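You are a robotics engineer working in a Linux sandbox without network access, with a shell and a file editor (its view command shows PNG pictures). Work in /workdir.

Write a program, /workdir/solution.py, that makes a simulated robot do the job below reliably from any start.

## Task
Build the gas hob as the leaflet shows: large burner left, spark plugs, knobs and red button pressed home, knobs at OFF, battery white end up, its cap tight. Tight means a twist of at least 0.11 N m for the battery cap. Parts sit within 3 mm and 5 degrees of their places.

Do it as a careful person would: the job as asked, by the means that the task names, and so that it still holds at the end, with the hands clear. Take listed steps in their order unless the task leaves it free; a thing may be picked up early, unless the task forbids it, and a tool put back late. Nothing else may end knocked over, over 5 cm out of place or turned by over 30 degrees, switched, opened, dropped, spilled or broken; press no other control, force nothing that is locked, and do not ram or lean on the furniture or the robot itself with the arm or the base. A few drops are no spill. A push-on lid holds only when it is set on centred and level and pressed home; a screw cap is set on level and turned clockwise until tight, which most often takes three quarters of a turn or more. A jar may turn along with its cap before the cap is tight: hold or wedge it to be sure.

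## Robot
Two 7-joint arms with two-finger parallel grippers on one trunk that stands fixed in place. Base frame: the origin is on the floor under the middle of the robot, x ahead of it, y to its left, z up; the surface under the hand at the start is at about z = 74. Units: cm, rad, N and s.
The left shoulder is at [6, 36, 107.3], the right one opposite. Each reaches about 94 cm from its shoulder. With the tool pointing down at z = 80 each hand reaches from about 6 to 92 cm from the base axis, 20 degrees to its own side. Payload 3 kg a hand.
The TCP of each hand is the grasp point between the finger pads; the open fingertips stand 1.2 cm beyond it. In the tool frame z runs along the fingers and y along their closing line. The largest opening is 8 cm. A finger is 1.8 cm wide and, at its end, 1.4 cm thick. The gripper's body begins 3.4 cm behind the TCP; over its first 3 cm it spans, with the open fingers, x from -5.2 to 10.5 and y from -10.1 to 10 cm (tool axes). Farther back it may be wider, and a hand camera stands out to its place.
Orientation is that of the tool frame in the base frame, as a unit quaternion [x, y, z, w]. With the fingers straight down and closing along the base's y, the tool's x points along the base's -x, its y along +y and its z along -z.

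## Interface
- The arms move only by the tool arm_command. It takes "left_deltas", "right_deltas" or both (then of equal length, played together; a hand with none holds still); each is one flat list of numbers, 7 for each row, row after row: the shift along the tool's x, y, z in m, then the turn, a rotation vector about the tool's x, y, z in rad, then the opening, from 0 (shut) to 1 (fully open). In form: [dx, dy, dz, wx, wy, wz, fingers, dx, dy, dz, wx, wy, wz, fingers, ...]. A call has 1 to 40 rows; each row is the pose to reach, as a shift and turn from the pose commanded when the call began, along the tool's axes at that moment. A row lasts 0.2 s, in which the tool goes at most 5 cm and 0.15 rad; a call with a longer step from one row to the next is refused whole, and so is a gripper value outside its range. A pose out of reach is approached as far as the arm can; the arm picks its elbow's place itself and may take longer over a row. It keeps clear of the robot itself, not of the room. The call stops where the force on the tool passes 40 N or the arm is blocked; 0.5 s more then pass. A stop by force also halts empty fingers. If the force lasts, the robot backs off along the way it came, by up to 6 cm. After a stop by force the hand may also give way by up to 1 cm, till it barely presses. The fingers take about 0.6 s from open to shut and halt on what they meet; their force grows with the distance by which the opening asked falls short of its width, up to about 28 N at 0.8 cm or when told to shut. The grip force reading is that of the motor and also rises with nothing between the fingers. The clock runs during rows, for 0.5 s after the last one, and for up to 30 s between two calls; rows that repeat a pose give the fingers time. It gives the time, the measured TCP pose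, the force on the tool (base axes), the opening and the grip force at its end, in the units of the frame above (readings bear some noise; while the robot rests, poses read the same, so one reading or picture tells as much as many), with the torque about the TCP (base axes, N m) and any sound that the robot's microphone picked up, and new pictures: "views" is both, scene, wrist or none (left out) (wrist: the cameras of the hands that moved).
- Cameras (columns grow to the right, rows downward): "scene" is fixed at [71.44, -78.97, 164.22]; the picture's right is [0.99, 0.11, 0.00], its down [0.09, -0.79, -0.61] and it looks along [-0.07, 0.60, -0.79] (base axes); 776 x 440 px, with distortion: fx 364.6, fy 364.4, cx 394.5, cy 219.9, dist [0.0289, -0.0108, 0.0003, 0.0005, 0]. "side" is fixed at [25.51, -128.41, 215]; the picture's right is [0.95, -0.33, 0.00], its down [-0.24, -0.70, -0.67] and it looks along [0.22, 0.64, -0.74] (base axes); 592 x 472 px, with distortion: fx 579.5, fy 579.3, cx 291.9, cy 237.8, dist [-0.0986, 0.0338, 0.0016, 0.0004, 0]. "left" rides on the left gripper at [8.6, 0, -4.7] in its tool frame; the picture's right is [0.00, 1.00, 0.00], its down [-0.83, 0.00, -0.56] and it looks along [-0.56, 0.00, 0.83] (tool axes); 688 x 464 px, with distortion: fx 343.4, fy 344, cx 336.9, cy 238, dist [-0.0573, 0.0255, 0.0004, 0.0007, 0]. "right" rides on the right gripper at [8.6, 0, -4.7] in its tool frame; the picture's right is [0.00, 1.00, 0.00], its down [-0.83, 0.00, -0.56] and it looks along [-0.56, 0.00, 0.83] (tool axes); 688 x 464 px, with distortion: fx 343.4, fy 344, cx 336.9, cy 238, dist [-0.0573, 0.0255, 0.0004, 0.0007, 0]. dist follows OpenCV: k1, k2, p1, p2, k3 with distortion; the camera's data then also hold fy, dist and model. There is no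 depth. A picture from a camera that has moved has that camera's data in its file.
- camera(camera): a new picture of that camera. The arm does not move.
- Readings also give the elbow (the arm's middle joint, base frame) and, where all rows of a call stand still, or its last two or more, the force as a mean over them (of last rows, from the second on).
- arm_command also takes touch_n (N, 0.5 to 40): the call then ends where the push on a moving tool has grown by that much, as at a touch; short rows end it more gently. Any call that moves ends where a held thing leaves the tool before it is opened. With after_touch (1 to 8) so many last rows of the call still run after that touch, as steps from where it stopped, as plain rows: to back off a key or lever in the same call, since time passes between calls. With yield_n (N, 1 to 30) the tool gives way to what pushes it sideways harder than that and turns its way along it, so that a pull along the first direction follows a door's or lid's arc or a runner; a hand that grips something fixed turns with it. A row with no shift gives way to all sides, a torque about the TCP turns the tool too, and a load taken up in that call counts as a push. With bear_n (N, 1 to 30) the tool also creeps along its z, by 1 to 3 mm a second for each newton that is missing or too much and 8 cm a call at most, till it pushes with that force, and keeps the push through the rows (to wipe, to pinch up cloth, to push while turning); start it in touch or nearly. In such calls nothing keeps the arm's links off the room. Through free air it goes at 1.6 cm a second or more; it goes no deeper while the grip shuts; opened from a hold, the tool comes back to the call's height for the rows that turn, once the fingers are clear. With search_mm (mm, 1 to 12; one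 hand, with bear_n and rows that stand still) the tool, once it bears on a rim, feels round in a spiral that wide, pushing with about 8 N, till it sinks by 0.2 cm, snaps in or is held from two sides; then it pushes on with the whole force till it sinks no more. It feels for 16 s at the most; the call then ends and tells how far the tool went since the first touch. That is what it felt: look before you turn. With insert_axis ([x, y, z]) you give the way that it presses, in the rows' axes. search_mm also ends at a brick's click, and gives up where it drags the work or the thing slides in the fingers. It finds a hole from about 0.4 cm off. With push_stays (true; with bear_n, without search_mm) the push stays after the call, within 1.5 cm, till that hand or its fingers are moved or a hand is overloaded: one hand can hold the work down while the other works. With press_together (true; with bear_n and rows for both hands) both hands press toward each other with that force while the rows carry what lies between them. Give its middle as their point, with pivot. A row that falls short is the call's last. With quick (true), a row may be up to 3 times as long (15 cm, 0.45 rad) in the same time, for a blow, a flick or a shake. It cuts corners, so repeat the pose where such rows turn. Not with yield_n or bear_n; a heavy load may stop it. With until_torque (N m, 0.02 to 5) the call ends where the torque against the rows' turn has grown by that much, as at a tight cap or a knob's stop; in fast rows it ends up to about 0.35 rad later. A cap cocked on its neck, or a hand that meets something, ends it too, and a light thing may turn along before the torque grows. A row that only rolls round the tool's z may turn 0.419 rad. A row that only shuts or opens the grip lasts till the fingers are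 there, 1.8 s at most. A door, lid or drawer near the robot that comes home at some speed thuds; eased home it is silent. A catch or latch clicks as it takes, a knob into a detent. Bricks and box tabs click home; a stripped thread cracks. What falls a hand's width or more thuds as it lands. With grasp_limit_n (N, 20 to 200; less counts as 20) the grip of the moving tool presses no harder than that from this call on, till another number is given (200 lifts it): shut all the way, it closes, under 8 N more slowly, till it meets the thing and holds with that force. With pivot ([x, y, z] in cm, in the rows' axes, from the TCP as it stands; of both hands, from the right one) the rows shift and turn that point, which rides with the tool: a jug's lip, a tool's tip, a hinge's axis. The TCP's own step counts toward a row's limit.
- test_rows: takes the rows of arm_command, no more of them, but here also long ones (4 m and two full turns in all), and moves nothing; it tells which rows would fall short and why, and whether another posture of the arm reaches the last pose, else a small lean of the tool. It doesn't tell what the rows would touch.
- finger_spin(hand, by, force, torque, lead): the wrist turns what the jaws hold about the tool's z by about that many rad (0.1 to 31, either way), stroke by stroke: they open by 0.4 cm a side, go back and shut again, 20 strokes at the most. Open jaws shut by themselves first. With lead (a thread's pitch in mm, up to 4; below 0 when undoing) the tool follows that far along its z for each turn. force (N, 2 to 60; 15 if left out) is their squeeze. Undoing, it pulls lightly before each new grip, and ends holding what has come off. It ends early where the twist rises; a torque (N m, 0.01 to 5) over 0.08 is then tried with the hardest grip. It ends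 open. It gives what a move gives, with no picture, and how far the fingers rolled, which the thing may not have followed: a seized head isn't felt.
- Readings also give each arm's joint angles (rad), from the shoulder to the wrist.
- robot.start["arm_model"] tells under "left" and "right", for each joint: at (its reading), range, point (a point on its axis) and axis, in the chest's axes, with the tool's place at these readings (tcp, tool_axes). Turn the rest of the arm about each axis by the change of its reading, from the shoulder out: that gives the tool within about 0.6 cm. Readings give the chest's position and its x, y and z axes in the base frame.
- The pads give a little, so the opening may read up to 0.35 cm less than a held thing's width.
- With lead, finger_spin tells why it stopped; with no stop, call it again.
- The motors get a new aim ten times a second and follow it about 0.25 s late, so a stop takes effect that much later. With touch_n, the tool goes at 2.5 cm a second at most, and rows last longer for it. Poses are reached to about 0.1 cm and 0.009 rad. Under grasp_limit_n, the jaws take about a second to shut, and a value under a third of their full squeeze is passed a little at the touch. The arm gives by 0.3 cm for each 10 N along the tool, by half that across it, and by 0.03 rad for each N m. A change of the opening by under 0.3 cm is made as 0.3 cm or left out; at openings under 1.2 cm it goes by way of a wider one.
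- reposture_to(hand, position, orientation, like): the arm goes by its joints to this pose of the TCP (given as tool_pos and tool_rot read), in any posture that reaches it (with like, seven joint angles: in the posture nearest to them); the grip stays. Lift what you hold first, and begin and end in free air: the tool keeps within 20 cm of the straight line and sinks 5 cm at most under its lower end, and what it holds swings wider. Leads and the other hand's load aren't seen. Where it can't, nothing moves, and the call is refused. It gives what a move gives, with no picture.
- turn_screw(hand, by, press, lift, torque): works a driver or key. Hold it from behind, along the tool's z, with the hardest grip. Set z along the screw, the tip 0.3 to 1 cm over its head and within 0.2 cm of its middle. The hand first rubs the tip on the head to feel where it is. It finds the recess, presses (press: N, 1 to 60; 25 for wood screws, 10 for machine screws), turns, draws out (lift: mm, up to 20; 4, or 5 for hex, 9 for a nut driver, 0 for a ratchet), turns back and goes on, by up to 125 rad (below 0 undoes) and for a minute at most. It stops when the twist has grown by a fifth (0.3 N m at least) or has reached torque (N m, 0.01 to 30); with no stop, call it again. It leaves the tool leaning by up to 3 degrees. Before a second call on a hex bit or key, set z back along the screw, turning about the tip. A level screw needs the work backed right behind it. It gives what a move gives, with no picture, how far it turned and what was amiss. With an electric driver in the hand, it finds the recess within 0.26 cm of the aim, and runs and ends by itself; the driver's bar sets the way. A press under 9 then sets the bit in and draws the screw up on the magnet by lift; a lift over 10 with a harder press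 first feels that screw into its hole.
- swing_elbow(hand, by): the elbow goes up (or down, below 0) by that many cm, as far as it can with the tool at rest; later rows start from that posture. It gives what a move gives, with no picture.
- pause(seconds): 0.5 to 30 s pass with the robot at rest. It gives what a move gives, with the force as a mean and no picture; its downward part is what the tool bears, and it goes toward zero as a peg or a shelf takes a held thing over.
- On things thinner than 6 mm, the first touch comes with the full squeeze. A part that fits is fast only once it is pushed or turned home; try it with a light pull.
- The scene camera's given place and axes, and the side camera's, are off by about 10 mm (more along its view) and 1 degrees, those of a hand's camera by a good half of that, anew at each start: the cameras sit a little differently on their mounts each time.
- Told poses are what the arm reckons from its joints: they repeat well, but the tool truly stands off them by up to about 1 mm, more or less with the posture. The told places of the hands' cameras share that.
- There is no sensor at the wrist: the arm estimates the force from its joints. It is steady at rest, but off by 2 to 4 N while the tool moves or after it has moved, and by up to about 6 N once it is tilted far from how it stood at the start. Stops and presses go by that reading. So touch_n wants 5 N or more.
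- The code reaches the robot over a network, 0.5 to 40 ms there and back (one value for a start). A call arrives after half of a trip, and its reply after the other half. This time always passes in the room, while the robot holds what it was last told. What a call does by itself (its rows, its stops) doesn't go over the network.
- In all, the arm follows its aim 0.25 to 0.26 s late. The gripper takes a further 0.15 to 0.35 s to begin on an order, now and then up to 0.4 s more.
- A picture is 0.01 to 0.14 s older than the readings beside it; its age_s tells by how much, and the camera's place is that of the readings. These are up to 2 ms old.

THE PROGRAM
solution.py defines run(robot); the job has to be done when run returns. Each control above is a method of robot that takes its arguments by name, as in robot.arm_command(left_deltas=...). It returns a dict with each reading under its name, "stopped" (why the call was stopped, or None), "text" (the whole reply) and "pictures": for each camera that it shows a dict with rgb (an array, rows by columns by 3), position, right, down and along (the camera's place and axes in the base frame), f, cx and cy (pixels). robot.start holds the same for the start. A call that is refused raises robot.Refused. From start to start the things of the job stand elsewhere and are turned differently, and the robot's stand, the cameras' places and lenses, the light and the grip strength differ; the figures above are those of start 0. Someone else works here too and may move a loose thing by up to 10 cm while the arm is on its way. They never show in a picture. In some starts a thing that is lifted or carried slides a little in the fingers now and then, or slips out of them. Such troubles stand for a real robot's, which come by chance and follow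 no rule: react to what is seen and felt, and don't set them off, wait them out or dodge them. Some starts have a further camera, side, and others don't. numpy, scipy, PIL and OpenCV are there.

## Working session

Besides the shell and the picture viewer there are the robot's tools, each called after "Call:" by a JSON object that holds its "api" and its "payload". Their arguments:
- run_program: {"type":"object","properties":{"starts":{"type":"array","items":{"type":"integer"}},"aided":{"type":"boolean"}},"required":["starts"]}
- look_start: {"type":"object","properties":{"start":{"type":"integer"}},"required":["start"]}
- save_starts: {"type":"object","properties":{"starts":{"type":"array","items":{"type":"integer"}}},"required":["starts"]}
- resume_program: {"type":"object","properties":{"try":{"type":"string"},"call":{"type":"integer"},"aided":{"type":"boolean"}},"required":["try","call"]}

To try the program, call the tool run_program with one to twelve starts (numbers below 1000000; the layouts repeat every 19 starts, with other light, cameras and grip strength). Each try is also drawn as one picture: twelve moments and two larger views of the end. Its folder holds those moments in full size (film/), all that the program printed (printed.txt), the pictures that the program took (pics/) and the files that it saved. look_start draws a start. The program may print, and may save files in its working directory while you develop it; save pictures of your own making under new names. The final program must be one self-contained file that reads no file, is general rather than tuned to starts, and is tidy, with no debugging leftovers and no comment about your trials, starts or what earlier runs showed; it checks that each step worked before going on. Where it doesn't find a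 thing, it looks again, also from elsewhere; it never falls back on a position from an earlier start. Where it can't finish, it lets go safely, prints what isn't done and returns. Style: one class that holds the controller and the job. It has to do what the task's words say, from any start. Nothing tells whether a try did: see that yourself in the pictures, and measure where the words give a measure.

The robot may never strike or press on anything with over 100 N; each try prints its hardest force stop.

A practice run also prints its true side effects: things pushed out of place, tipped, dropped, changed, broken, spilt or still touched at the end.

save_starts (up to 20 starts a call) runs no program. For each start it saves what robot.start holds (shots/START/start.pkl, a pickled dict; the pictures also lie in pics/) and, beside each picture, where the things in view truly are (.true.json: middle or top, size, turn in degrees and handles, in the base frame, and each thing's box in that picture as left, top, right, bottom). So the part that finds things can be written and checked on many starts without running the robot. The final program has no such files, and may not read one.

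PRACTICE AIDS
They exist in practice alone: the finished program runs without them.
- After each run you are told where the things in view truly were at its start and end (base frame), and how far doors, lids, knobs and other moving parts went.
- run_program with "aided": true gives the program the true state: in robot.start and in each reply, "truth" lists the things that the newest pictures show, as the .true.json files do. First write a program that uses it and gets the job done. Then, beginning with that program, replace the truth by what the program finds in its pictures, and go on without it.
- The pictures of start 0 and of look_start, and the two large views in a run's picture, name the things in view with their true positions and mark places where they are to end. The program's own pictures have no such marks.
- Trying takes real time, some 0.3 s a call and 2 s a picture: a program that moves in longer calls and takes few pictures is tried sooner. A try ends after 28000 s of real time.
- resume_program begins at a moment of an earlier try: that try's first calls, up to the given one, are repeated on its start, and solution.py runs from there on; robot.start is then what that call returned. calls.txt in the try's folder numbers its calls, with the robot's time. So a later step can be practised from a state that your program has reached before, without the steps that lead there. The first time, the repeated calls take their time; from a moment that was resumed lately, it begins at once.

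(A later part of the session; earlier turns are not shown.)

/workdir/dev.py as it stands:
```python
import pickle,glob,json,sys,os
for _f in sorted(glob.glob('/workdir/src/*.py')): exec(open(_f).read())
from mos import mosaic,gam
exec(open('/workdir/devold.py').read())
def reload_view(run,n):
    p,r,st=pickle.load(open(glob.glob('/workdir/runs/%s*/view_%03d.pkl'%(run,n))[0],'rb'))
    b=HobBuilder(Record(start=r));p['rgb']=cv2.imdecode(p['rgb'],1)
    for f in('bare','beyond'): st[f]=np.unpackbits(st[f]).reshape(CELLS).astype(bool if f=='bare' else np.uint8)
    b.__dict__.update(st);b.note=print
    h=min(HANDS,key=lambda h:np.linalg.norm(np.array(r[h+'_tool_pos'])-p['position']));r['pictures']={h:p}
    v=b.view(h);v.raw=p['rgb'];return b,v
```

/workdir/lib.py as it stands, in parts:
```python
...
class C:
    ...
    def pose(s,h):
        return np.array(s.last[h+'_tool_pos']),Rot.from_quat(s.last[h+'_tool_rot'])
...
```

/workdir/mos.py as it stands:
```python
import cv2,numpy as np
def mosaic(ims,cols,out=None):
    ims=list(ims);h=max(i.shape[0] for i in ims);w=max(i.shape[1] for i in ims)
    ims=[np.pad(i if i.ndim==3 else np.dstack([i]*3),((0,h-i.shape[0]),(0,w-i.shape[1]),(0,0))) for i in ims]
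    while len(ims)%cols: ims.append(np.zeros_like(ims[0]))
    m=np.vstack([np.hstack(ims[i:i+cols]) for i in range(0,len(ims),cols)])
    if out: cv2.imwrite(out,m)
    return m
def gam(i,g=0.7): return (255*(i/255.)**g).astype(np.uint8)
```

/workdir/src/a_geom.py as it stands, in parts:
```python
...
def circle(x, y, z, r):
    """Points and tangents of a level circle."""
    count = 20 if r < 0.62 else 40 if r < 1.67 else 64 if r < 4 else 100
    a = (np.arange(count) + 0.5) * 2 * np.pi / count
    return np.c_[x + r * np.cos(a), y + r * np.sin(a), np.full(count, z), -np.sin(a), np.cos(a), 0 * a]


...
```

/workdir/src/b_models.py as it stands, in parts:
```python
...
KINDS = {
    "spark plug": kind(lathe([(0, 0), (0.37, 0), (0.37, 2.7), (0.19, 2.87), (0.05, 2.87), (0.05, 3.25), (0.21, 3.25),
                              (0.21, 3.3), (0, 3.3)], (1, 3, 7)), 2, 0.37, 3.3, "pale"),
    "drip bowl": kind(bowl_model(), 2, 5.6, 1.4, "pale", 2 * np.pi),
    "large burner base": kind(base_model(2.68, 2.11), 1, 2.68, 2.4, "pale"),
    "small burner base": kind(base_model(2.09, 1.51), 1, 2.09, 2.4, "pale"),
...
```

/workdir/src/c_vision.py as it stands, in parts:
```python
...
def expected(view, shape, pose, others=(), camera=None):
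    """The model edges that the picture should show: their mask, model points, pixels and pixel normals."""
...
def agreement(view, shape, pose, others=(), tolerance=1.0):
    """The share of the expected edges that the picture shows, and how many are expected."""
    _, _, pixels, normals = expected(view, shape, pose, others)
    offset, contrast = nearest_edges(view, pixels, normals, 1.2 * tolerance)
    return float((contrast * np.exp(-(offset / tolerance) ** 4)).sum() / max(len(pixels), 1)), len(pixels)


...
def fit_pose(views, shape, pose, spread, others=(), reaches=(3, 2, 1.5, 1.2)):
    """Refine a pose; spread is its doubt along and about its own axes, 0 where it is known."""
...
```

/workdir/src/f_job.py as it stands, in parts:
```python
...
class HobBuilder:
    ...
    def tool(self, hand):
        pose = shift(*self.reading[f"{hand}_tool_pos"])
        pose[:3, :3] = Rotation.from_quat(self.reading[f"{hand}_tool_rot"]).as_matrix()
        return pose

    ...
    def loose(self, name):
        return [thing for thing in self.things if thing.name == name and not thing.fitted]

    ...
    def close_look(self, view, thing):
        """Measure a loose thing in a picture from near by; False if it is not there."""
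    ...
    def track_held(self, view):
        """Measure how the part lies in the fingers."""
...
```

View /workdir/v/a.png

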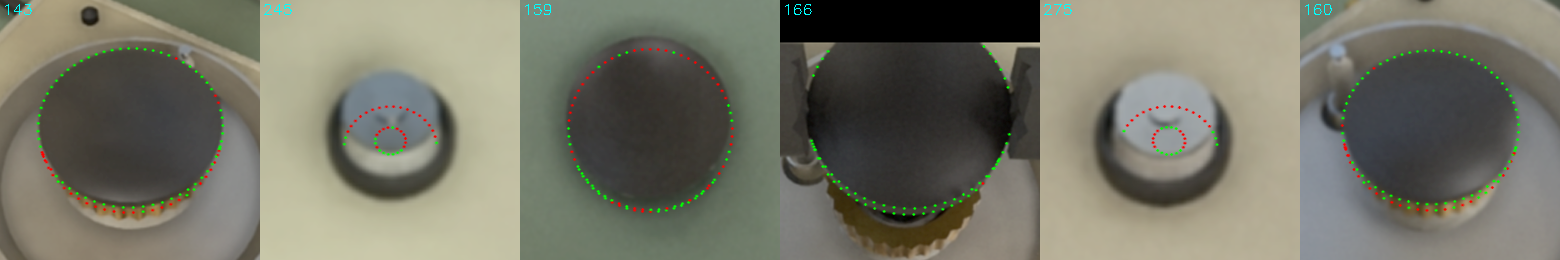

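```bash
cd /workdir; python3 - <<'E'
p='src/c_vision.py';s=open(p).read()
def rep(a,b):
    global s
    assert s.count(a)==1,a
    s=s.replace(a,b)
open('/tmp/t.py','w').write('''
exec(open('/workdir/dev.py').read())
import resource,time
resource.setrlimit(resource.RLIMIT_AS,(3<<30,3<<30))
b,v=reload_view('023_start23',166)
t=time.time()
try: b.track_held(v)
except Exception as e: print(type(e),str(e)[:200])
print(time.time()-t,resource.getrusage(0).ru_maxrss/1e3)
b,v=reload_view('023_start22',159)
th=b.loose('small burner cap')[0]
print(th.pose[:3,3],v.pose[:3,3],v.tool[:3,3])
b.close_look(v,th);print(th.pose[:3,3])
sh=KINDS[th.name].shape
P=fit_pose([v],sh,th.pose,(.3,.3,.5,0,0,0),(),(8,5,3,2,1.5));print(P[:3,3],agreement(v,sh,P,(),1.5))
im=gam(v.raw[...,::-1],.6).copy()
for Q,c in((th.pose,(0,0,255)),(P,(0,255,0))):
    for p in expected(v,sh,Q)[2]: cv2.circle(im,(int(p[0]*16),int(p[1]*16)),8,c,-1,cv2.LINE_AA,4)
cv2.imwrite('v/a.png',cv2.resize(im,None,fx=1.5,fy=1.5))
''')
E
python3 /tmp/t.py
```

```text
<class 'numpy._core._exceptions._ArrayMemoryError'> Unable to allocate 242. MiB for an array with shape (5631, 5631) and data type float64
3.800243616104126 2606.088
[55.35147784 32.72318013 74.        ] [59.83138624 35.0209333  92.98961288] [54.83869177 32.45195452 84.68240944]
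close look 0.6380827450919688 [0.21 0.29 0.  ] 2.995659664935449e-11
[55.56066682 33.01179289 74.        ]
[55.51810218 32.99327091 73.66296667] (0.6899328142051768, 85)
```

View /workdir/v/a.png

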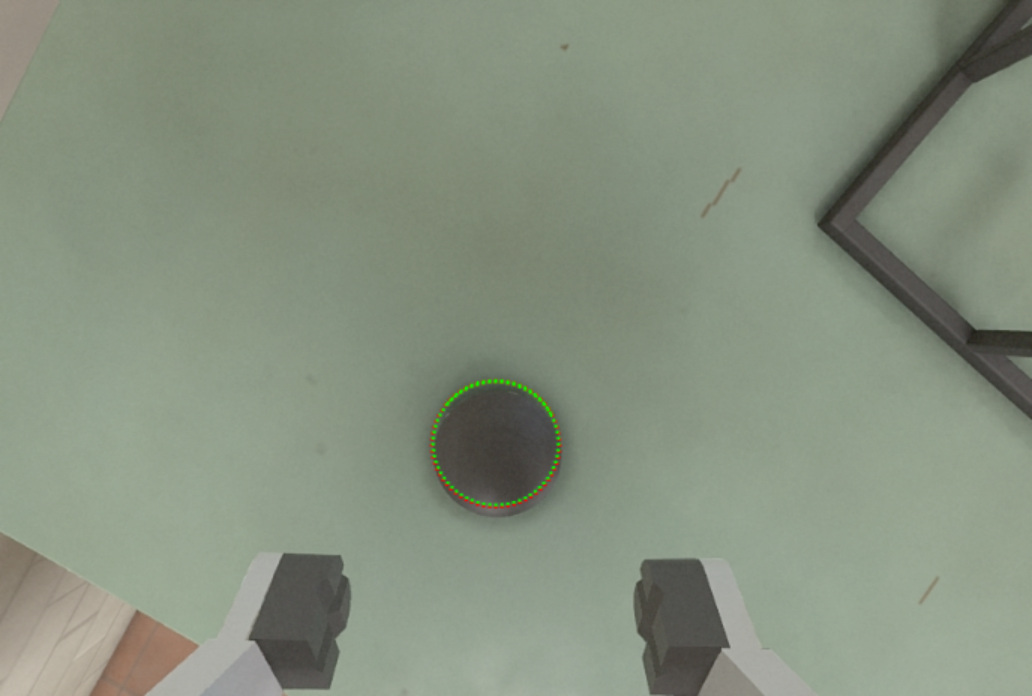

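```bash
cd /workdir; ls; wc -l src/*.py
```

```text
__pycache__
ba0.py
ba1.py
build.py
cal4.pkl
cal9.pkl
cam.py
cfg.json
col.py
dev.py
devhook.py
devold.py
hob4.pkl
hook1.py
lg.py
lib.py
m_bowl.py
m_hob.py
m_knob.py
m_more.py
m_parts.py
mos.py
pics
runs
sh.py
shots
side.py
solution.py
src
start0
states
summ.py
t1.py
t_cal.py
t_sur.py
v
x1.py
  185 src/a_geom.py
  119 src/b_models.py
  268 src/c_vision.py
  144 src/d_survey.py
  154 src/e_plan.py
  682 src/f_job.py
 1552 total
```

```bash
cd /workdir; cat src/a_geom.py src/b_models.py
```

```text
import itertools
from types import SimpleNamespace as Record

import cv2
import numpy as np
from scipy.optimize import least_squares
from scipy.spatial.transform import Rotation

# Lengths are in cm, angles in rad, poses are 4 x 4 matrices.
DEG = np.pi / 180
TABLE = 74.0


class Setback(Exception):
    """A step did not go as meant; it may be tried again."""


# ---------------------------------------------------------------- poses

def shift(x=0.0, y=0.0, z=0.0):
    pose = np.eye(4)
    pose[:3, 3] = x, y, z
    return pose


def turn(x=0.0, y=0.0, z=0.0):
    pose = np.eye(4)
    pose[:3, :3] = cv2.Rodrigues(np.array([x, y, z], float))[0]
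    return pose


def twist(six):
    return shift(*six[:3]) @ turn(*six[3:6])


def flat(x, y, z, yaw=0.0):
    return shift(x, y, z) @ turn(z=yaw)


def spun(pose, yaw):
    """The pose turned about the vertical through its origin."""
    return shift(*pose[:3, 3]) @ turn(z=yaw) @ shift(*-pose[:3, 3]) @ pose


def inverse(pose):
    back = np.eye(4)
    back[:3, :3] = pose[:3, :3].T
    back[:3, 3] = -pose[:3, :3].T @ pose[:3, 3]
    return back


def moved(pose, points):
    return np.asarray(points, float) @ pose[:3, :3].T + pose[:3, 3]


def rotvec(pose):
    return Rotation.from_matrix(pose[:3, :3]).as_rotvec()


def heading(pose):
    return float(np.arctan2(pose[1, 0] - pose[0, 1], pose[0, 0] + pose[1, 1]))


def lean(pose):
    return float(np.arccos(np.clip(pose[2, 2], -1, 1)))


def wrap(angle, period=2 * np.pi):
    return (angle + period / 2) % period - period / 2


def apart(a, b):
    return float(np.linalg.norm(a[:2, 3] - b[:2, 3]))


def angle_between(a, b):
    return float(np.linalg.norm(rotvec(inverse(a) @ b)))


def unit(vectors):
    return vectors / np.maximum(np.linalg.norm(vectors, axis=-1, keepdims=True), 1e-9)


# ---------------------------------------------------------------- solid models

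def circle(x, y, z, r):
    """Points and tangents of a level circle."""
    count = 20 if r < 0.62 else 40 if r < 1.67 else 64 if r < 4 else 100
    a = (np.arange(count) + 0.5) * 2 * np.pi / count
    return np.c_[x + r * np.cos(a), y + r * np.sin(a), np.full(count, z), -np.sin(a), np.cos(a), 0 * a]


def line(a, b, count):
    """Points and tangents of a straight edge."""
    a, b = np.array(a, float), np.array(b, float)
    along = (np.arange(count)[:, None] + 0.5) / count
    return np.c_[a + along * (b - a), np.tile(unit(b - a), (count, 1))]


def lathe(profile, rims=None, at=(0.0, 0.0)):
    """A solid of revolution; the (r, z) profile runs up the outside, and rims lists its sharp corners."""
    profile = np.array(profile, float)
    rims = range(len(profile)) if rims is None else rims
    marks = [circle(*at, profile[i, 1], profile[i, 0]) for i in rims if profile[i, 0] > 0]
    return Record(lathes=[(np.array(at, float), profile)], boxes=[], marks=np.vstack(marks + [np.zeros((0, 6))]))


def box(low, high, pose=np.eye(4), spacing=0.4, bare=False):
    corner = np.array([low, high], float)
    marks = [np.zeros((0, 6))]
    for axis in range(0 if bare else 3):
        count = int(np.ceil((corner[1, axis] - corner[0, axis]) / spacing + 0.37))
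        for i, j in np.ndindex(2, 2):
            ends = np.zeros((2, 3))
            ends[:, axis] = corner[:, axis]
            ends[:, (axis + 1) % 3] = corner[i, (axis + 1) % 3]
            ends[:, (axis + 2) % 3] = corner[j, (axis + 2) % 3]
            marks.append(line(*moved(pose, ends), count))
    return Record(lathes=[], boxes=[(inverse(pose), corner)], marks=np.vstack(marks))


def drawn(*marks):
    """Edges without a solid: prints and holes."""
    return Record(lathes=[], boxes=[], marks=np.vstack(marks))


def union(*shapes):
    return Record(lathes=[a for s in shapes for a in s.lathes], boxes=[a for s in shapes for a in s.boxes],
                  marks=np.vstack([s.marks for s in shapes]))


def hidden(shape, points, eye, skip=0.1):
    """Which of the points the shape hides from the eye; all in the shape's frame."""
    way = unit(eye - points)
    blocked = np.zeros(len(points), bool)
    with np.errstate(all="ignore"):
        for at, profile in shape.lathes:
            middle = np.r_[at, (profile[:, 1].max() + profile[:, 1].min()) / 2]
            bound = np.hypot(profile[:, 0].max(), np.ptp(profile[:, 1]) / 2)
            near = np.nonzero(np.linalg.norm(np.cross(middle - points, way), axis=1) < bound)[0]
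            p, d = points[near] - np.r_[at, 0], way[near]
            (r0, z0), (r1, z1) = profile.T, np.roll(profile, -1, axis=0).T
            level = np.abs(z1 - z0) < 1e-6
            t = (z0[level] - p[:, 2:]) / d[:, 2:]
            r = np.hypot(p[:, :1] + t * d[:, :1], p[:, 1:2] + t * d[:, 1:2])
            hit = ((t > skip) & ((r - r0[level]) * (r - r1[level]) < 0)).any(axis=1)
            r0, z0, r1, z1 = r0[~level], z0[~level], r1[~level], z1[~level]
            slope = (r1 - r0) / (z1 - z0)
            r, grow = r0 + slope * (p[:, 2:] - z0), slope * d[:, 2:]
            a = (d[:, :2] ** 2).sum(1, keepdims=True) - grow ** 2
            b = (p[:, :2] * d[:, :2]).sum(1, keepdims=True) - r * grow
            root = np.sqrt(b * b - a * ((p[:, :2] ** 2).sum(1, keepdims=True) - r * r))
            for t in ((-b + root) / a, (-b - root) / a):
                z = p[:, 2:] + t * d[:, 2:]
                hit |= ((t > skip) & ((z - z0) * (z - z1) < 0)).any(axis=1)
            blocked[near] |= hit
        for into, corner in shape.boxes:
            p, d = moved(into, points), way @ into[:3, :3].T
            t0, t1 = (corner[0] - p) / d, (corner[1] - p) / d
            enter, leave = np.minimum(t0, t1).max(axis=1), np.maximum(t0, t1).min(axis=1)
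            blocked |= leave > np.maximum(enter, 0) + skip / 4
    return blocked


def outline(shape, eye):
    """Points and tangents of the shape's edges and contours, and which of them the eye sees."""
    marks, seen = [shape.marks], [np.ones(len(shape.marks), bool)]
    for at, profile in shape.lathes:
        dx, dy = eye[:2] - at
        for (r0, z0), (r1, z1) in zip(profile[:-1], profile[1:]):
            if z1 - z0 < 0.33:
                continue
            cosine = (r0 + (r1 - r0) / (z1 - z0) * (eye[2] - z0)) / max(np.hypot(dx, dy), 1e-6)
            count = int(np.ceil((z1 - z0) / 0.16 + 0.37))
            for side in (-1, 1):
                a = np.arctan2(dy, dx) + side * np.arccos(np.clip(cosine, -1, 1))
                out = np.array([np.cos(a), np.sin(a)])
                marks.append(line([*(at + (r0 + 0.002) * out), z0], [*(at + (r1 + 0.002) * out), z1], count))
                seen.append(np.full(count, abs(cosine) < 0.9))
    marks = np.vstack(marks)
    seen = np.concatenate(seen) & ~hidden(shape, marks[:, :3], eye)
    seen &= np.abs((marks[:, 3:] * unit(eye - marks[:, :3])).sum(axis=1)) < 0.95
    return marks, seen


# ---------------------------------------------------------------- the robot's hand

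HANDS = {"left": 1, "right": -1}
DOWN = np.diag([-1.0, 1.0, -1.0, 1.0])
MOUNT = shift(8.6, 0, -4.7) @ turn(y=-0.5982) @ turn(z=np.pi / 2)
FULL_OPENING = 8.0
FINGERTIP = 1.2


def aim(yaw=0.0, tilt=0.0, roll=0.0):
    """Tool orientation; a positive tilt points the fingers away from the camera's side."""
    return turn(z=yaw) @ turn(y=-tilt) @ turn(x=roll) @ DOWN


def finger_blocks(opening):
    gap = opening / 2
    blocks = [((-0.9, gap, -0.7), (0.9, gap + 1.45, FINGERTIP)),
              ((-1.0, gap + 0.7, -1.7), (1.0, gap + 2.1, -0.7)),
              ((-1.1, gap + 1.2, -3.4), (1.1, gap + 2.75, -1.7))]
    return blocks + [((a[0], -b[1], a[2]), (b[0], -a[1], b[2])) for a, b in blocks]


def finger_screen(opening):
    return union(*[box(np.subtract(a, 0.05), np.add(b, 0.05), bare=True) for a, b in finger_blocks(opening)])


BODY_BLOCKS = [((-2.2, -10.2, -5.0), (2.2, 10.2, -3.4)), ((-3.2, -10.4, -11.0), (3.2, 10.4, -5.0)),
               ((-5.4, -2.2, -8.5), (-2.8, 2.2, -4.2)), ((7.0, -1.8, -8.5), (11.0, 1.8, -4.2)),
               ((3.0, -0.8, -10.0), (8.0, 0.8, -6.5)), ((-6.0, -6.0, -26.0), (6.0, 6.0, -10.0))]

# ---------------------------------------------------------------- the hob and its parts

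# The hob's frame lies on its top plate between the burners, with x to the back and y to the left.
PLATE = 6.2
BURNER, SOCKET, SPINDLE, PEG = 8.8, 3.7, -10.39, 5.82


def hob_model():
    pieces = [lathe([(0.79, 0), (1.01, 0), (1.01, 0.36), (0.9, 0.54), (0.79, 0.54)], (0, 1, 2, 4), (SPINDLE, 0))]
    for y in (BURNER, -BURNER):
        pieces += [lathe([(0, 0), (0.385, 0), (0.385, 0.38), (0.14, 0.69), (0, 0.69)], (1, 3), (a * PEG, y + b * PEG))
                   for a in (-1, 1) for b in (-1, 1)]
        pieces += [lathe([(0, 0), (1.2, 0), (1.2, 1.59), (0.88, 1.81), (0, 1.81)], None, (0, y)),
                   lathe([(0, 0), (0.65, 0), (0.65, 0.64), (0.56, 0.81), (0.5, 0.81), (0.36, 0.66), (0.36, 0.1),
                          (0, 0.1)], (1, 4), (SOCKET, y)),
                   lathe([(0, 0), (1.29, 0), (1.29, 0.52), (1.1, 0.7), (0.3, 0.7), (0.3, 2.08), (0.2, 2.18), (0, 2.18)],
                         (1, 2, 4, 5), (SPINDLE, y)),
                   drawn(circle(SPINDLE, y + 3.15, 0, 0.37), circle(SPINDLE, y - 3.15, 0, 0.21))]
    return union(*pieces)


HOB = hob_model()
HOB_BODY = box((-12.6, -18.05, -PLATE), (9.5, 18.05, 0), bare=True)
WHOLE_HOB = union(HOB, HOB_BODY)
BLOCK_HOLES = [shift(0, y, 0.44) for y in (-3.58, 3.58)]


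def ring_model(inner, outer, height):
    return lathe([(inner, 0), (outer, 0), (outer, height), (inner, height)])


def base_model(outer, neck):
    return lathe([(1.25, 0), (1.79, 0), (1.79, 0.7), (outer, 1.0), (outer, 1.9), (neck, 1.9), (neck, 2.24),
                  (neck - 0.1, 2.4), (1.25, 2.4)], (0, 1, 3, 4, 5, 7, 8))


def cap_model(spigot, rim):
    return lathe([(0, 0), (spigot - 0.1, 0), (spigot, 0.1), (spigot, 0.5), (rim, 0.5), (rim, 0.9), (0.7 * rim, 1.07),
                  (0, 1.15)], (1, 4, 5))


def bowl_model():
    dish = lathe([(1.27, 0), (5, 0), (5.6, 1.4), (5.39, 1.4), (4.85, 0.2), (1.27, 0.2)], (1, 2, 3, 4, 5))
    return union(dish, drawn(circle(SOCKET, 0, 0.2, 0.885)))


def support_model():
    return union(*[box(low, high, turn(z=k * np.pi / 2), 0.6) for k in range(4) for low, high in (
        ((6.3, -7, 0), (7, 7, 0.78)), ((6.3, -0.3, 0.78), (7, 0.3, 4.4)), ((2, -0.3, 4.4), (7, 0.3, 5.33)))])


def knob_model():
    mark = [(0.31, 0.17, 2.39), (1.75, 0.17, 2.39), (1.75, -0.17, 2.39), (0.31, -0.17, 2.39)]
    return union(ring_model(0, 1.735, 0.8), box((-1.6, -0.645, 0.8), (1.6, 0.645, 2.34), spacing=0.25),
                 drawn(*[line(mark[k - 1], mark[k], 10 if k % 2 else 3) for k in range(4)]))


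def block_model():
    return union(box((-1.78, -5.16, 0), (1.78, 5.16, 1.55)), drawn(circle(0, 0, 1.55, 0.77)))


def kind(shape, count, radius, height, tint, period=0.0):
    """period is the turn after which the thing looks the same; 0 for a round one."""
    lying = shift(z=radius) @ turn(y=np.pi / 2) @ shift(z=-height / 2)
    return Record(shape=shape, count=count, radius=radius, height=height, tint=tint, period=period,
                  rests=[np.eye(4)] + [lying] * (height > 1.5 * radius))


KINDS = {
    "spark plug": kind(lathe([(0, 0), (0.37, 0), (0.37, 2.7), (0.19, 2.87), (0.05, 2.87), (0.05, 3.25), (0.21, 3.25),
                              (0.21, 3.3), (0, 3.3)], (1, 3, 7)), 2, 0.37, 3.3, "pale"),
    "drip bowl": kind(bowl_model(), 2, 5.6, 1.4, "pale", 2 * np.pi),
    "large burner base": kind(base_model(2.68, 2.11), 1, 2.68, 2.4, "pale"),
    "small burner base": kind(base_model(2.09, 1.51), 1, 2.09, 2.4, "pale"),
    "large flame ring": kind(ring_model(2.19, 2.73, 1.08), 1, 2.73, 1.08, "warm"),
    "small flame ring": kind(ring_model(1.59, 2.15, 1.08), 1, 2.15, 1.08, "warm"),
    "large burner cap": kind(cap_model(2.11, 2.89), 1, 2.89, 1.15, "dark"),
    "small burner cap": kind(cap_model(1.49, 2.29), 1, 2.29, 1.15, "dark"),
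    "pan support": kind(support_model(), 2, 9.9, 5.33, "dark", np.pi / 2),
    "bezel": kind(ring_model(1.35, 2.03, 0.82), 2, 2.03, 0.82, "pale"),
    "knob": kind(knob_model(), 2, 1.73, 2.38, "dark", 2 * np.pi),
    "battery": kind(lathe([(0, 0), (0.72, 0), (0.72, 3.64), (0.72, 4.81), (0.235, 4.81), (0.235, 5), (0, 5)],
                          (1, 2, 3, 5)), 1, 0.72, 5.0, "green"),
    "battery cap": kind(lathe([(1.05, 0), (1.48, 0), (1.48, 1.6), (1.1, 1.8), (0.6, 1.8), (0.6, 2.3), (0.5, 2.38),
                               (0, 2.38), (0, 1.2), (1.05, 1.2)], (0, 1, 2, 4, 6)), 1, 1.48, 2.38, "dark"),
    "red button": kind(lathe([(0.59, 0), (1.04, 0), (1.04, 0.95), (0.8, 1.2), (0, 1.2), (0, 0.8), (0.59, 0.8)],
                             (0, 1, 2)), 1, 1.04, 1.2, "red"),
    "block": kind(block_model(), 1, 5.46, 1.55, "warm", np.pi),
}
```

```bash
cd /workdir; cat src/c_vision.py
```

```text
# ---------------------------------------------------------------- pictures

def make_view(picture):
    """A picture with its lens and the camera's told pose."""
    told = np.eye(4)
    told[:3, :3] = Rotation.from_matrix(np.array([picture[k] for k in ("right", "down", "along")]).T).as_matrix()
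    told[:3, 3] = picture["position"]
    rgb = cv2.GaussianBlur(np.asarray(picture["rgb"], np.float32), (0, 0), 0.7)
    lens = np.array([[picture["f"], 0, picture["cx"]], [0, picture.get("fy", picture["f"]), picture["cy"]], [0, 0, 1]])
    return Record(rgb=rgb, lens=lens, dist=np.array(picture.get("dist", np.zeros(5)), float), told=told, pose=told,
                  screens=[], slopes=None)


def project(view, points, camera=None):
    q = moved(inverse(view.pose if camera is None else camera), points)
    depth = np.maximum(q[..., 2], 0.01)
    x, y = np.clip(q[..., 0] / depth, -3, 3), np.clip(q[..., 1] / depth, -3, 3)
    k1, k2, p1, p2, k3 = view.dist
    r2 = np.minimum(x * x + y * y, 2.5)
    radial = 1 + r2 * (k1 + r2 * (k2 + r2 * k3))
    u = x * radial + 2 * p1 * x * y + p2 * (r2 + 2 * x * x)
    v = y * radial + p1 * (r2 + 2 * y * y) + 2 * p2 * x * y
    return np.stack([u * view.lens[0, 0] + view.lens[0, 2], v * view.lens[1, 1] + view.lens[1, 2]], axis=-1)


def rays(view, pixels):
    plain = cv2.undistortPoints(np.array(pixels, float).reshape(-1, 1, 2), view.lens, view.dist).reshape(-1, 2)
    return np.c_[plain, np.ones(len(plain))] @ view.pose[:3, :3].T


def at_height(view, pixels, z):
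    way = rays(view, pixels)
    return view.pose[:3, 3] + way * (z - view.pose[2, 3]) / np.minimum(way[:, 2:], -1e-3)


def inside(view, pixels, margin=3):
    rows, columns = view.rgb.shape[:2]
    return ((pixels >= margin) & (pixels < [columns - margin, rows - margin])).all(axis=-1)


def sample(image, pixels):
    pixels = np.asarray(pixels, np.float32)
    grid = pixels if pixels.ndim == 3 else pixels[:, None]
    values = cv2.remap(image, grid, None, cv2.INTER_CUBIC, borderMode=cv2.BORDER_REPLICATE)
    return values if pixels.ndim == 3 else values[:, 0]


def unscreened(view, points, others=(), camera=None):
    """Which points are in the picture and behind neither the fingers nor the other (shape, pose) pairs."""
    camera = view.pose if camera is None else camera
    free = inside(view, project(view, points, camera))
    for shape, pose in [*view.screens, *others]:
        back = inverse(pose)
        free[free] = ~hidden(shape, moved(back, points[free]), moved(back, camera[:3, 3]), 0.15)
    return free


def expected(view, shape, pose, others=(), camera=None):
    """The model edges that the picture should show: their mask, model points, pixels and pixel normals."""
    camera = view.pose if camera is None else camera
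    marks, seen = outline(shape, moved(inverse(pose), camera[:3, 3]))
    seen[seen] = unscreened(view, moved(pose, marks[seen, :3]), others, camera)
    marks = marks[seen]
    pixels = project(view, moved(pose, marks[:, :3]), camera)
    along = unit(project(view, moved(pose, marks[:, :3] + 0.01 * marks[:, 3:]), camera) - pixels)
    return seen, marks[:, :3], pixels, along[:, ::-1] * [1, -1]


def nearest_edges(view, pixels, normals, reach):
    """Offset to the likeliest picture edge along each normal, and its contrast from 0 to 1."""
    if not len(pixels):
        return np.zeros(0), np.zeros(0)
    steps = np.arange(-np.ceil(reach) - 1.5, np.ceil(reach) + 1.6, 0.5)
    grid = pixels[:, None] + steps[:, None] * normals[:, None]
    sideways = (normals[:, ::-1] * [1, -1])[:, None]
    colours = sum(sample(view.rgb, grid + k * sideways) for k in (-1, 0, 1)) / 3
    slope = np.linalg.norm(colours[:, 2:] - colours[:, :-2], axis=2)
    slope /= colours.mean(axis=(1, 2))[:, None] + 50
    before, here, after = slope[:, :-2], slope[:, 1:-1], slope[:, 2:]
    offset = steps[2:-2] + 0.25 * (before - after) / np.minimum(before - 2 * here + after, -1e-9)
    contrast = np.where((here >= before) & (here > after), np.clip((here - 0.008) / 0.04, 0, 1), 0)
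    worth = contrast * (here + 0.05) ** 0.5 * np.exp(-(np.clip(offset, -99, 99) / reach) ** 2)
    best = np.arange(len(pixels)), worth.argmax(axis=1)
    return np.clip(offset[best], -reach - 1, reach + 1), contrast[best]


def solve(scene, start, spread, reaches=(3, 2, 1.5, 1.2)):
    """Fit parameters to picture edges.

    scene(x) lists (view, camera pose, shape, pose, others); spread is each parameter's prior doubt.
    """
    start, spread = np.array(start, float), np.array(spread, float)
    x = start.copy()
    for reach in reaches:
        found = []
        for view, camera, shape, pose, others in scene(x):
            _, points, pixels, normals = expected(view, shape, pose, others, camera)
            offset, contrast = nearest_edges(view, pixels, normals, reach)
            found.append((points, pixels + offset[:, None] * normals, normals, contrast))

        def misses(at):
            return np.concatenate([((project(view, moved(pose, points), camera) - goal) * normals).sum(axis=1)
                                   for (view, camera, _, pose, _), (points, goal, normals, _) in zip(scene(at), found)])

        contrast = np.concatenate([f[3] for f in found])
        miss = misses(x)
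        slopes = np.array([(misses(x + 1e-4 * e) - miss) / 1e-4 for e in np.eye(len(x))]).T
        step = np.zeros(len(x))
        for _ in range(5):
            weight = contrast / (1 + ((miss + slopes @ step) / (0.35 * reach)) ** 2) ** 2
            step = -np.linalg.solve(slopes.T @ (weight[:, None] * slopes) + np.diag(spread ** -2.0),
                                    slopes.T @ (weight * miss) + (x - start) / spread ** 2)
        x += step
    return x


def agreement(view, shape, pose, others=(), tolerance=1.0):
    """The share of the expected edges that the picture shows, and how many are expected."""
    _, _, pixels, normals = expected(view, shape, pose, others)
    offset, contrast = nearest_edges(view, pixels, normals, 1.2 * tolerance)
    return float((contrast * np.exp(-(offset / tolerance) ** 4)).sum() / max(len(pixels), 1)), len(pixels)


def clear_pixels(view):
    """Mask of the pixels that the fingers leave free."""
    mask = np.ones(view.rgb.shape[:2], np.float32)
    for shape, pose in view.screens:
        for into, corner in shape.boxes:
            points = moved(pose @ inverse(into), [corner[i, (0, 1, 2)] for i in np.ndindex(2, 2, 2)])
            cv2.fillConvexPoly(mask, cv2.convexHull(project(view, points).astype(np.int32)), 0)
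    return cv2.erode(mask, np.ones((9, 9)), borderValue=0)


def from_above(view, centre, half, cell):
    """The picture laid on the level plane through centre (rows along x), and where that is known."""
    steps = np.arange(-int(half / cell), int(half / cell) + 1) * cell
    points = np.stack(np.broadcast_arrays(centre[0] + steps[:, None], centre[1] + steps, centre[2]), axis=-1)
    pixels = project(view, points)
    return sample(view.rgb, pixels), sample(view.clear, pixels) > 0.9


def edge_maps(image, known, blur):
    """Edge evidence for eight directions of the normal."""
    light = cv2.blur(image.mean(axis=2), (7, 7)) + 50
    dx, dy = (cv2.Sobel(image, cv2.CV_32F, a, b, scale=1 / 8) for a, b in ((0, 1), (1, 0)))
    xx, yy, xy = ((a * b).sum(axis=2) for a, b in ((dx, dx), (dy, dy), (dx, dy)))
    angles = np.arange(8) * np.pi / 8
    slopes = [np.sqrt(np.maximum(xx * c * c + yy * s * s + 2 * xy * c * s, 0)) / light
              for c, s in zip(np.cos(angles).tolist(), np.sin(angles).tolist())]
    maps = []
    for k in range(8):
        lead = np.maximum(slopes[k] - slopes[(k + 4) % 8] - 0.004, 0)
        evidence = lead / (0.6 * cv2.dilate(lead, np.ones((5, 5))) + 0.4 * lead + 0.012)
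        evidence = cv2.GaussianBlur(evidence, (0, 0), blur) - 0.5 * cv2.blur(evidence, (15, 15))
        maps.append(np.where(known, evidence, 0.05).astype(np.float32))
    return np.array(maps)


def scan(view, centre, radius, trials, blur=0.7, keep=1):
    """Slide each trial, a (shape, pose near centre), over the level plane; the best (score, pose) of each."""
    eye = view.pose[:3, 3]
    cell = max(1.1 * np.linalg.norm(eye - centre) / view.lens[0, 0], 0.09)
    prints = []
    for shape, pose in trials:
        marks, seen = outline(shape, moved(inverse(pose), eye))
        marks = marks[seen][::max(1, seen.sum() // 160)]
        ends = [moved(pose, marks[:, :3] + k * marks[:, 3:]) - eye for k in (0, 0.01)]
        a, b = ((eye + e * (centre[2] - eye[2]) / e[:, 2:] - centre)[:, :2] / cell for e in ends)
        prints.append((np.rint(a).astype(int), np.rint(np.arctan2(*(b - a).T[::-1]) * 8 / np.pi + 4).astype(int) % 8))
    slide = int(radius / cell) + 1
    size = max(np.abs(spots).max() for spots, _ in prints)
    maps = edge_maps(*from_above(view, centre, (size + slide + 0.5) * cell, cell), blur)
    windows = np.lib.stride_tricks.sliding_window_view(maps, (2 * slide + 1,) * 2, axis=(1, 2))
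    found = []
    for (spots, sides), (_, pose) in zip(prints, trials):
        score = sum(windows[k, i, j] for k, (i, j) in zip(sides, spots + size)) / len(sides)
        middle = (eye[2] - pose[2, 3]) / (eye[2] - centre[2])
        for _ in range(keep):
            i, j = np.unravel_index(score.argmax(), score.shape)
            found.append((float(score[i, j]), shift((i - slide) * cell * middle, (j - slide) * cell * middle) @ pose))
            score[max(i - 8, 0):i + 9, max(j - 8, 0):j + 9] = -1
    return found


def best_of(found):
    return max(found, key=lambda entry: entry[0])


def fit_pose(views, shape, pose, spread, others=(), reaches=(3, 2, 1.5, 1.2)):
    """Refine a pose; spread is its doubt along and about its own axes, 0 where it is known."""
    free = np.nonzero(spread)[0]

    def posed(x):
        six = np.zeros(6)
        six[free] = x
        return pose @ twist(six)

    def scene(x):
        at = posed(x)
        return [(view, view.pose, shape, at, others) for view in views]

    return posed(solve(scene, np.zeros(len(free)), np.array(spread)[free], reaches))


def find_hob(view, guess, radius, yaws, heights):
    """The hob's pose as this picture alone shows it, and how well it fits."""
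    found = []
    for height in heights:
        level = shift(z=height) @ guess
        found += scan(view, level[:3, 3], radius, [(HOB, level @ turn(z=yaw)) for yaw in yaws], blur=1.2)
    found.sort(key=lambda entry: -entry[0])
    poses = [fit_pose([view], HOB, pose, (1, 1, 1, 0.02, 0.02, 0.05), reaches=(6, 4, 3, 2, 1.5, 1.2))
             for _, pose in found[:3]]
    return best_of([(agreement(view, HOB, pose)[0], pose) for pose in poses])


def shades(rgb):
    """Green over red, green over blue and brightness, all as logarithms."""
    red, green, blue = np.moveaxis(np.log(np.maximum(rgb, 0) + 12), -1, 0)
    return np.stack([green - red, green - blue, green], axis=-1)


def silhouette(view, shape, pose):
    """Mask of the pixels that the shape covers."""
    mask = np.zeros(view.rgb.shape[:2], np.uint8)
    corners = [moved(inverse(into), [c[i, (0, 1, 2)] for i in np.ndindex(2, 2, 2)]) for into, c in shape.boxes]
    points = moved(pose, np.vstack([shape.marks[:, :3], *corners]))
    pixels = project(view, points)
    low = np.clip(pixels.min(axis=0) - 8, 0, mask.shape[::-1]).astype(int)
    high = np.clip(pixels.max(axis=0) + 8, 0, mask.shape[::-1]).astype(int)
    size = high - low
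    if size.min() > 1:
        count = np.maximum(size // (1 + size.max() // 130), 1)
        grid = np.meshgrid(*[low[k] + (np.arange(count[k]) + 0.5) * size[k] / count[k] - 0.5 for k in (0, 1)])
        far = view.pose[:3, 3] + 150 * rays(view, np.stack(grid, axis=-1))
        back = inverse(pose)
        hit = hidden(shape, moved(back, far), moved(back, view.pose[:3, 3])).reshape(count[::-1])
        mask[low[1]:high[1], low[0]:high[0]] = cv2.resize(hit.astype(np.float32), tuple(size.tolist())) > 0.5
    return mask


def calibration(views, hob):
    """The camera's offset on its mount and the hob's pose that fit all the views of one hand."""
    points, x = HOB.marks[::25, :3], np.zeros(10)
    for radius, yaws, heights, least in ((5, (-3, -1.5, 0, 1.5, 3), (-2, -1, 0, 1, 2), 0.5),
                                         (1.5, (-1, 0, 1), (-0.4, 0, 0.4), 0.6)):
        fits = [(view, *find_hob(view, hob @ flat(*x[6:]), radius, np.multiply(yaws, DEG), heights)) for view in views]
        good = [(view, inverse(view.pose) @ pose) for view, score, pose in fits if score > least]

        def misses(x):
            gaps = [moved(twist(x[:6]) @ seen, points) - moved(inverse(view.told) @ hob @ flat(*x[6:]), points)
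                    for view, seen in good]
            return np.r_[np.ravel(gaps), x * [0.1, 0.1, 0.1, 5, 5, 5, 0, 0, 3, 0]]

        x = least_squares(misses, x, loss="soft_l1", f_scale=0.1).x
        for view in views:
            view.pose = view.told @ twist(x[:6])
            view.clear = clear_pixels(view)
    if len(good) < 4:
        raise Setback("the hand camera could not be calibrated on the hob")

    def scene(x):
        return [(view, shift(*x[10 + 3 * k:13 + 3 * k]) @ view.told @ twist(x[:6]), HOB, hob @ flat(*x[6:10]), ())
                for k, view in enumerate(views)]

    x = solve(scene, np.r_[x[:8], 0, x[9], np.zeros(3 * len(views))],
              np.r_[1, 1, 1, 0.1, 0.1, 0.1, 1, 1, 0.02, 0.1, np.full(3 * len(views), 0.02)], (4, 3, 2, 1.5, 1.2))
    return twist(x[:6]), hob @ flat(*x[6:10])
```

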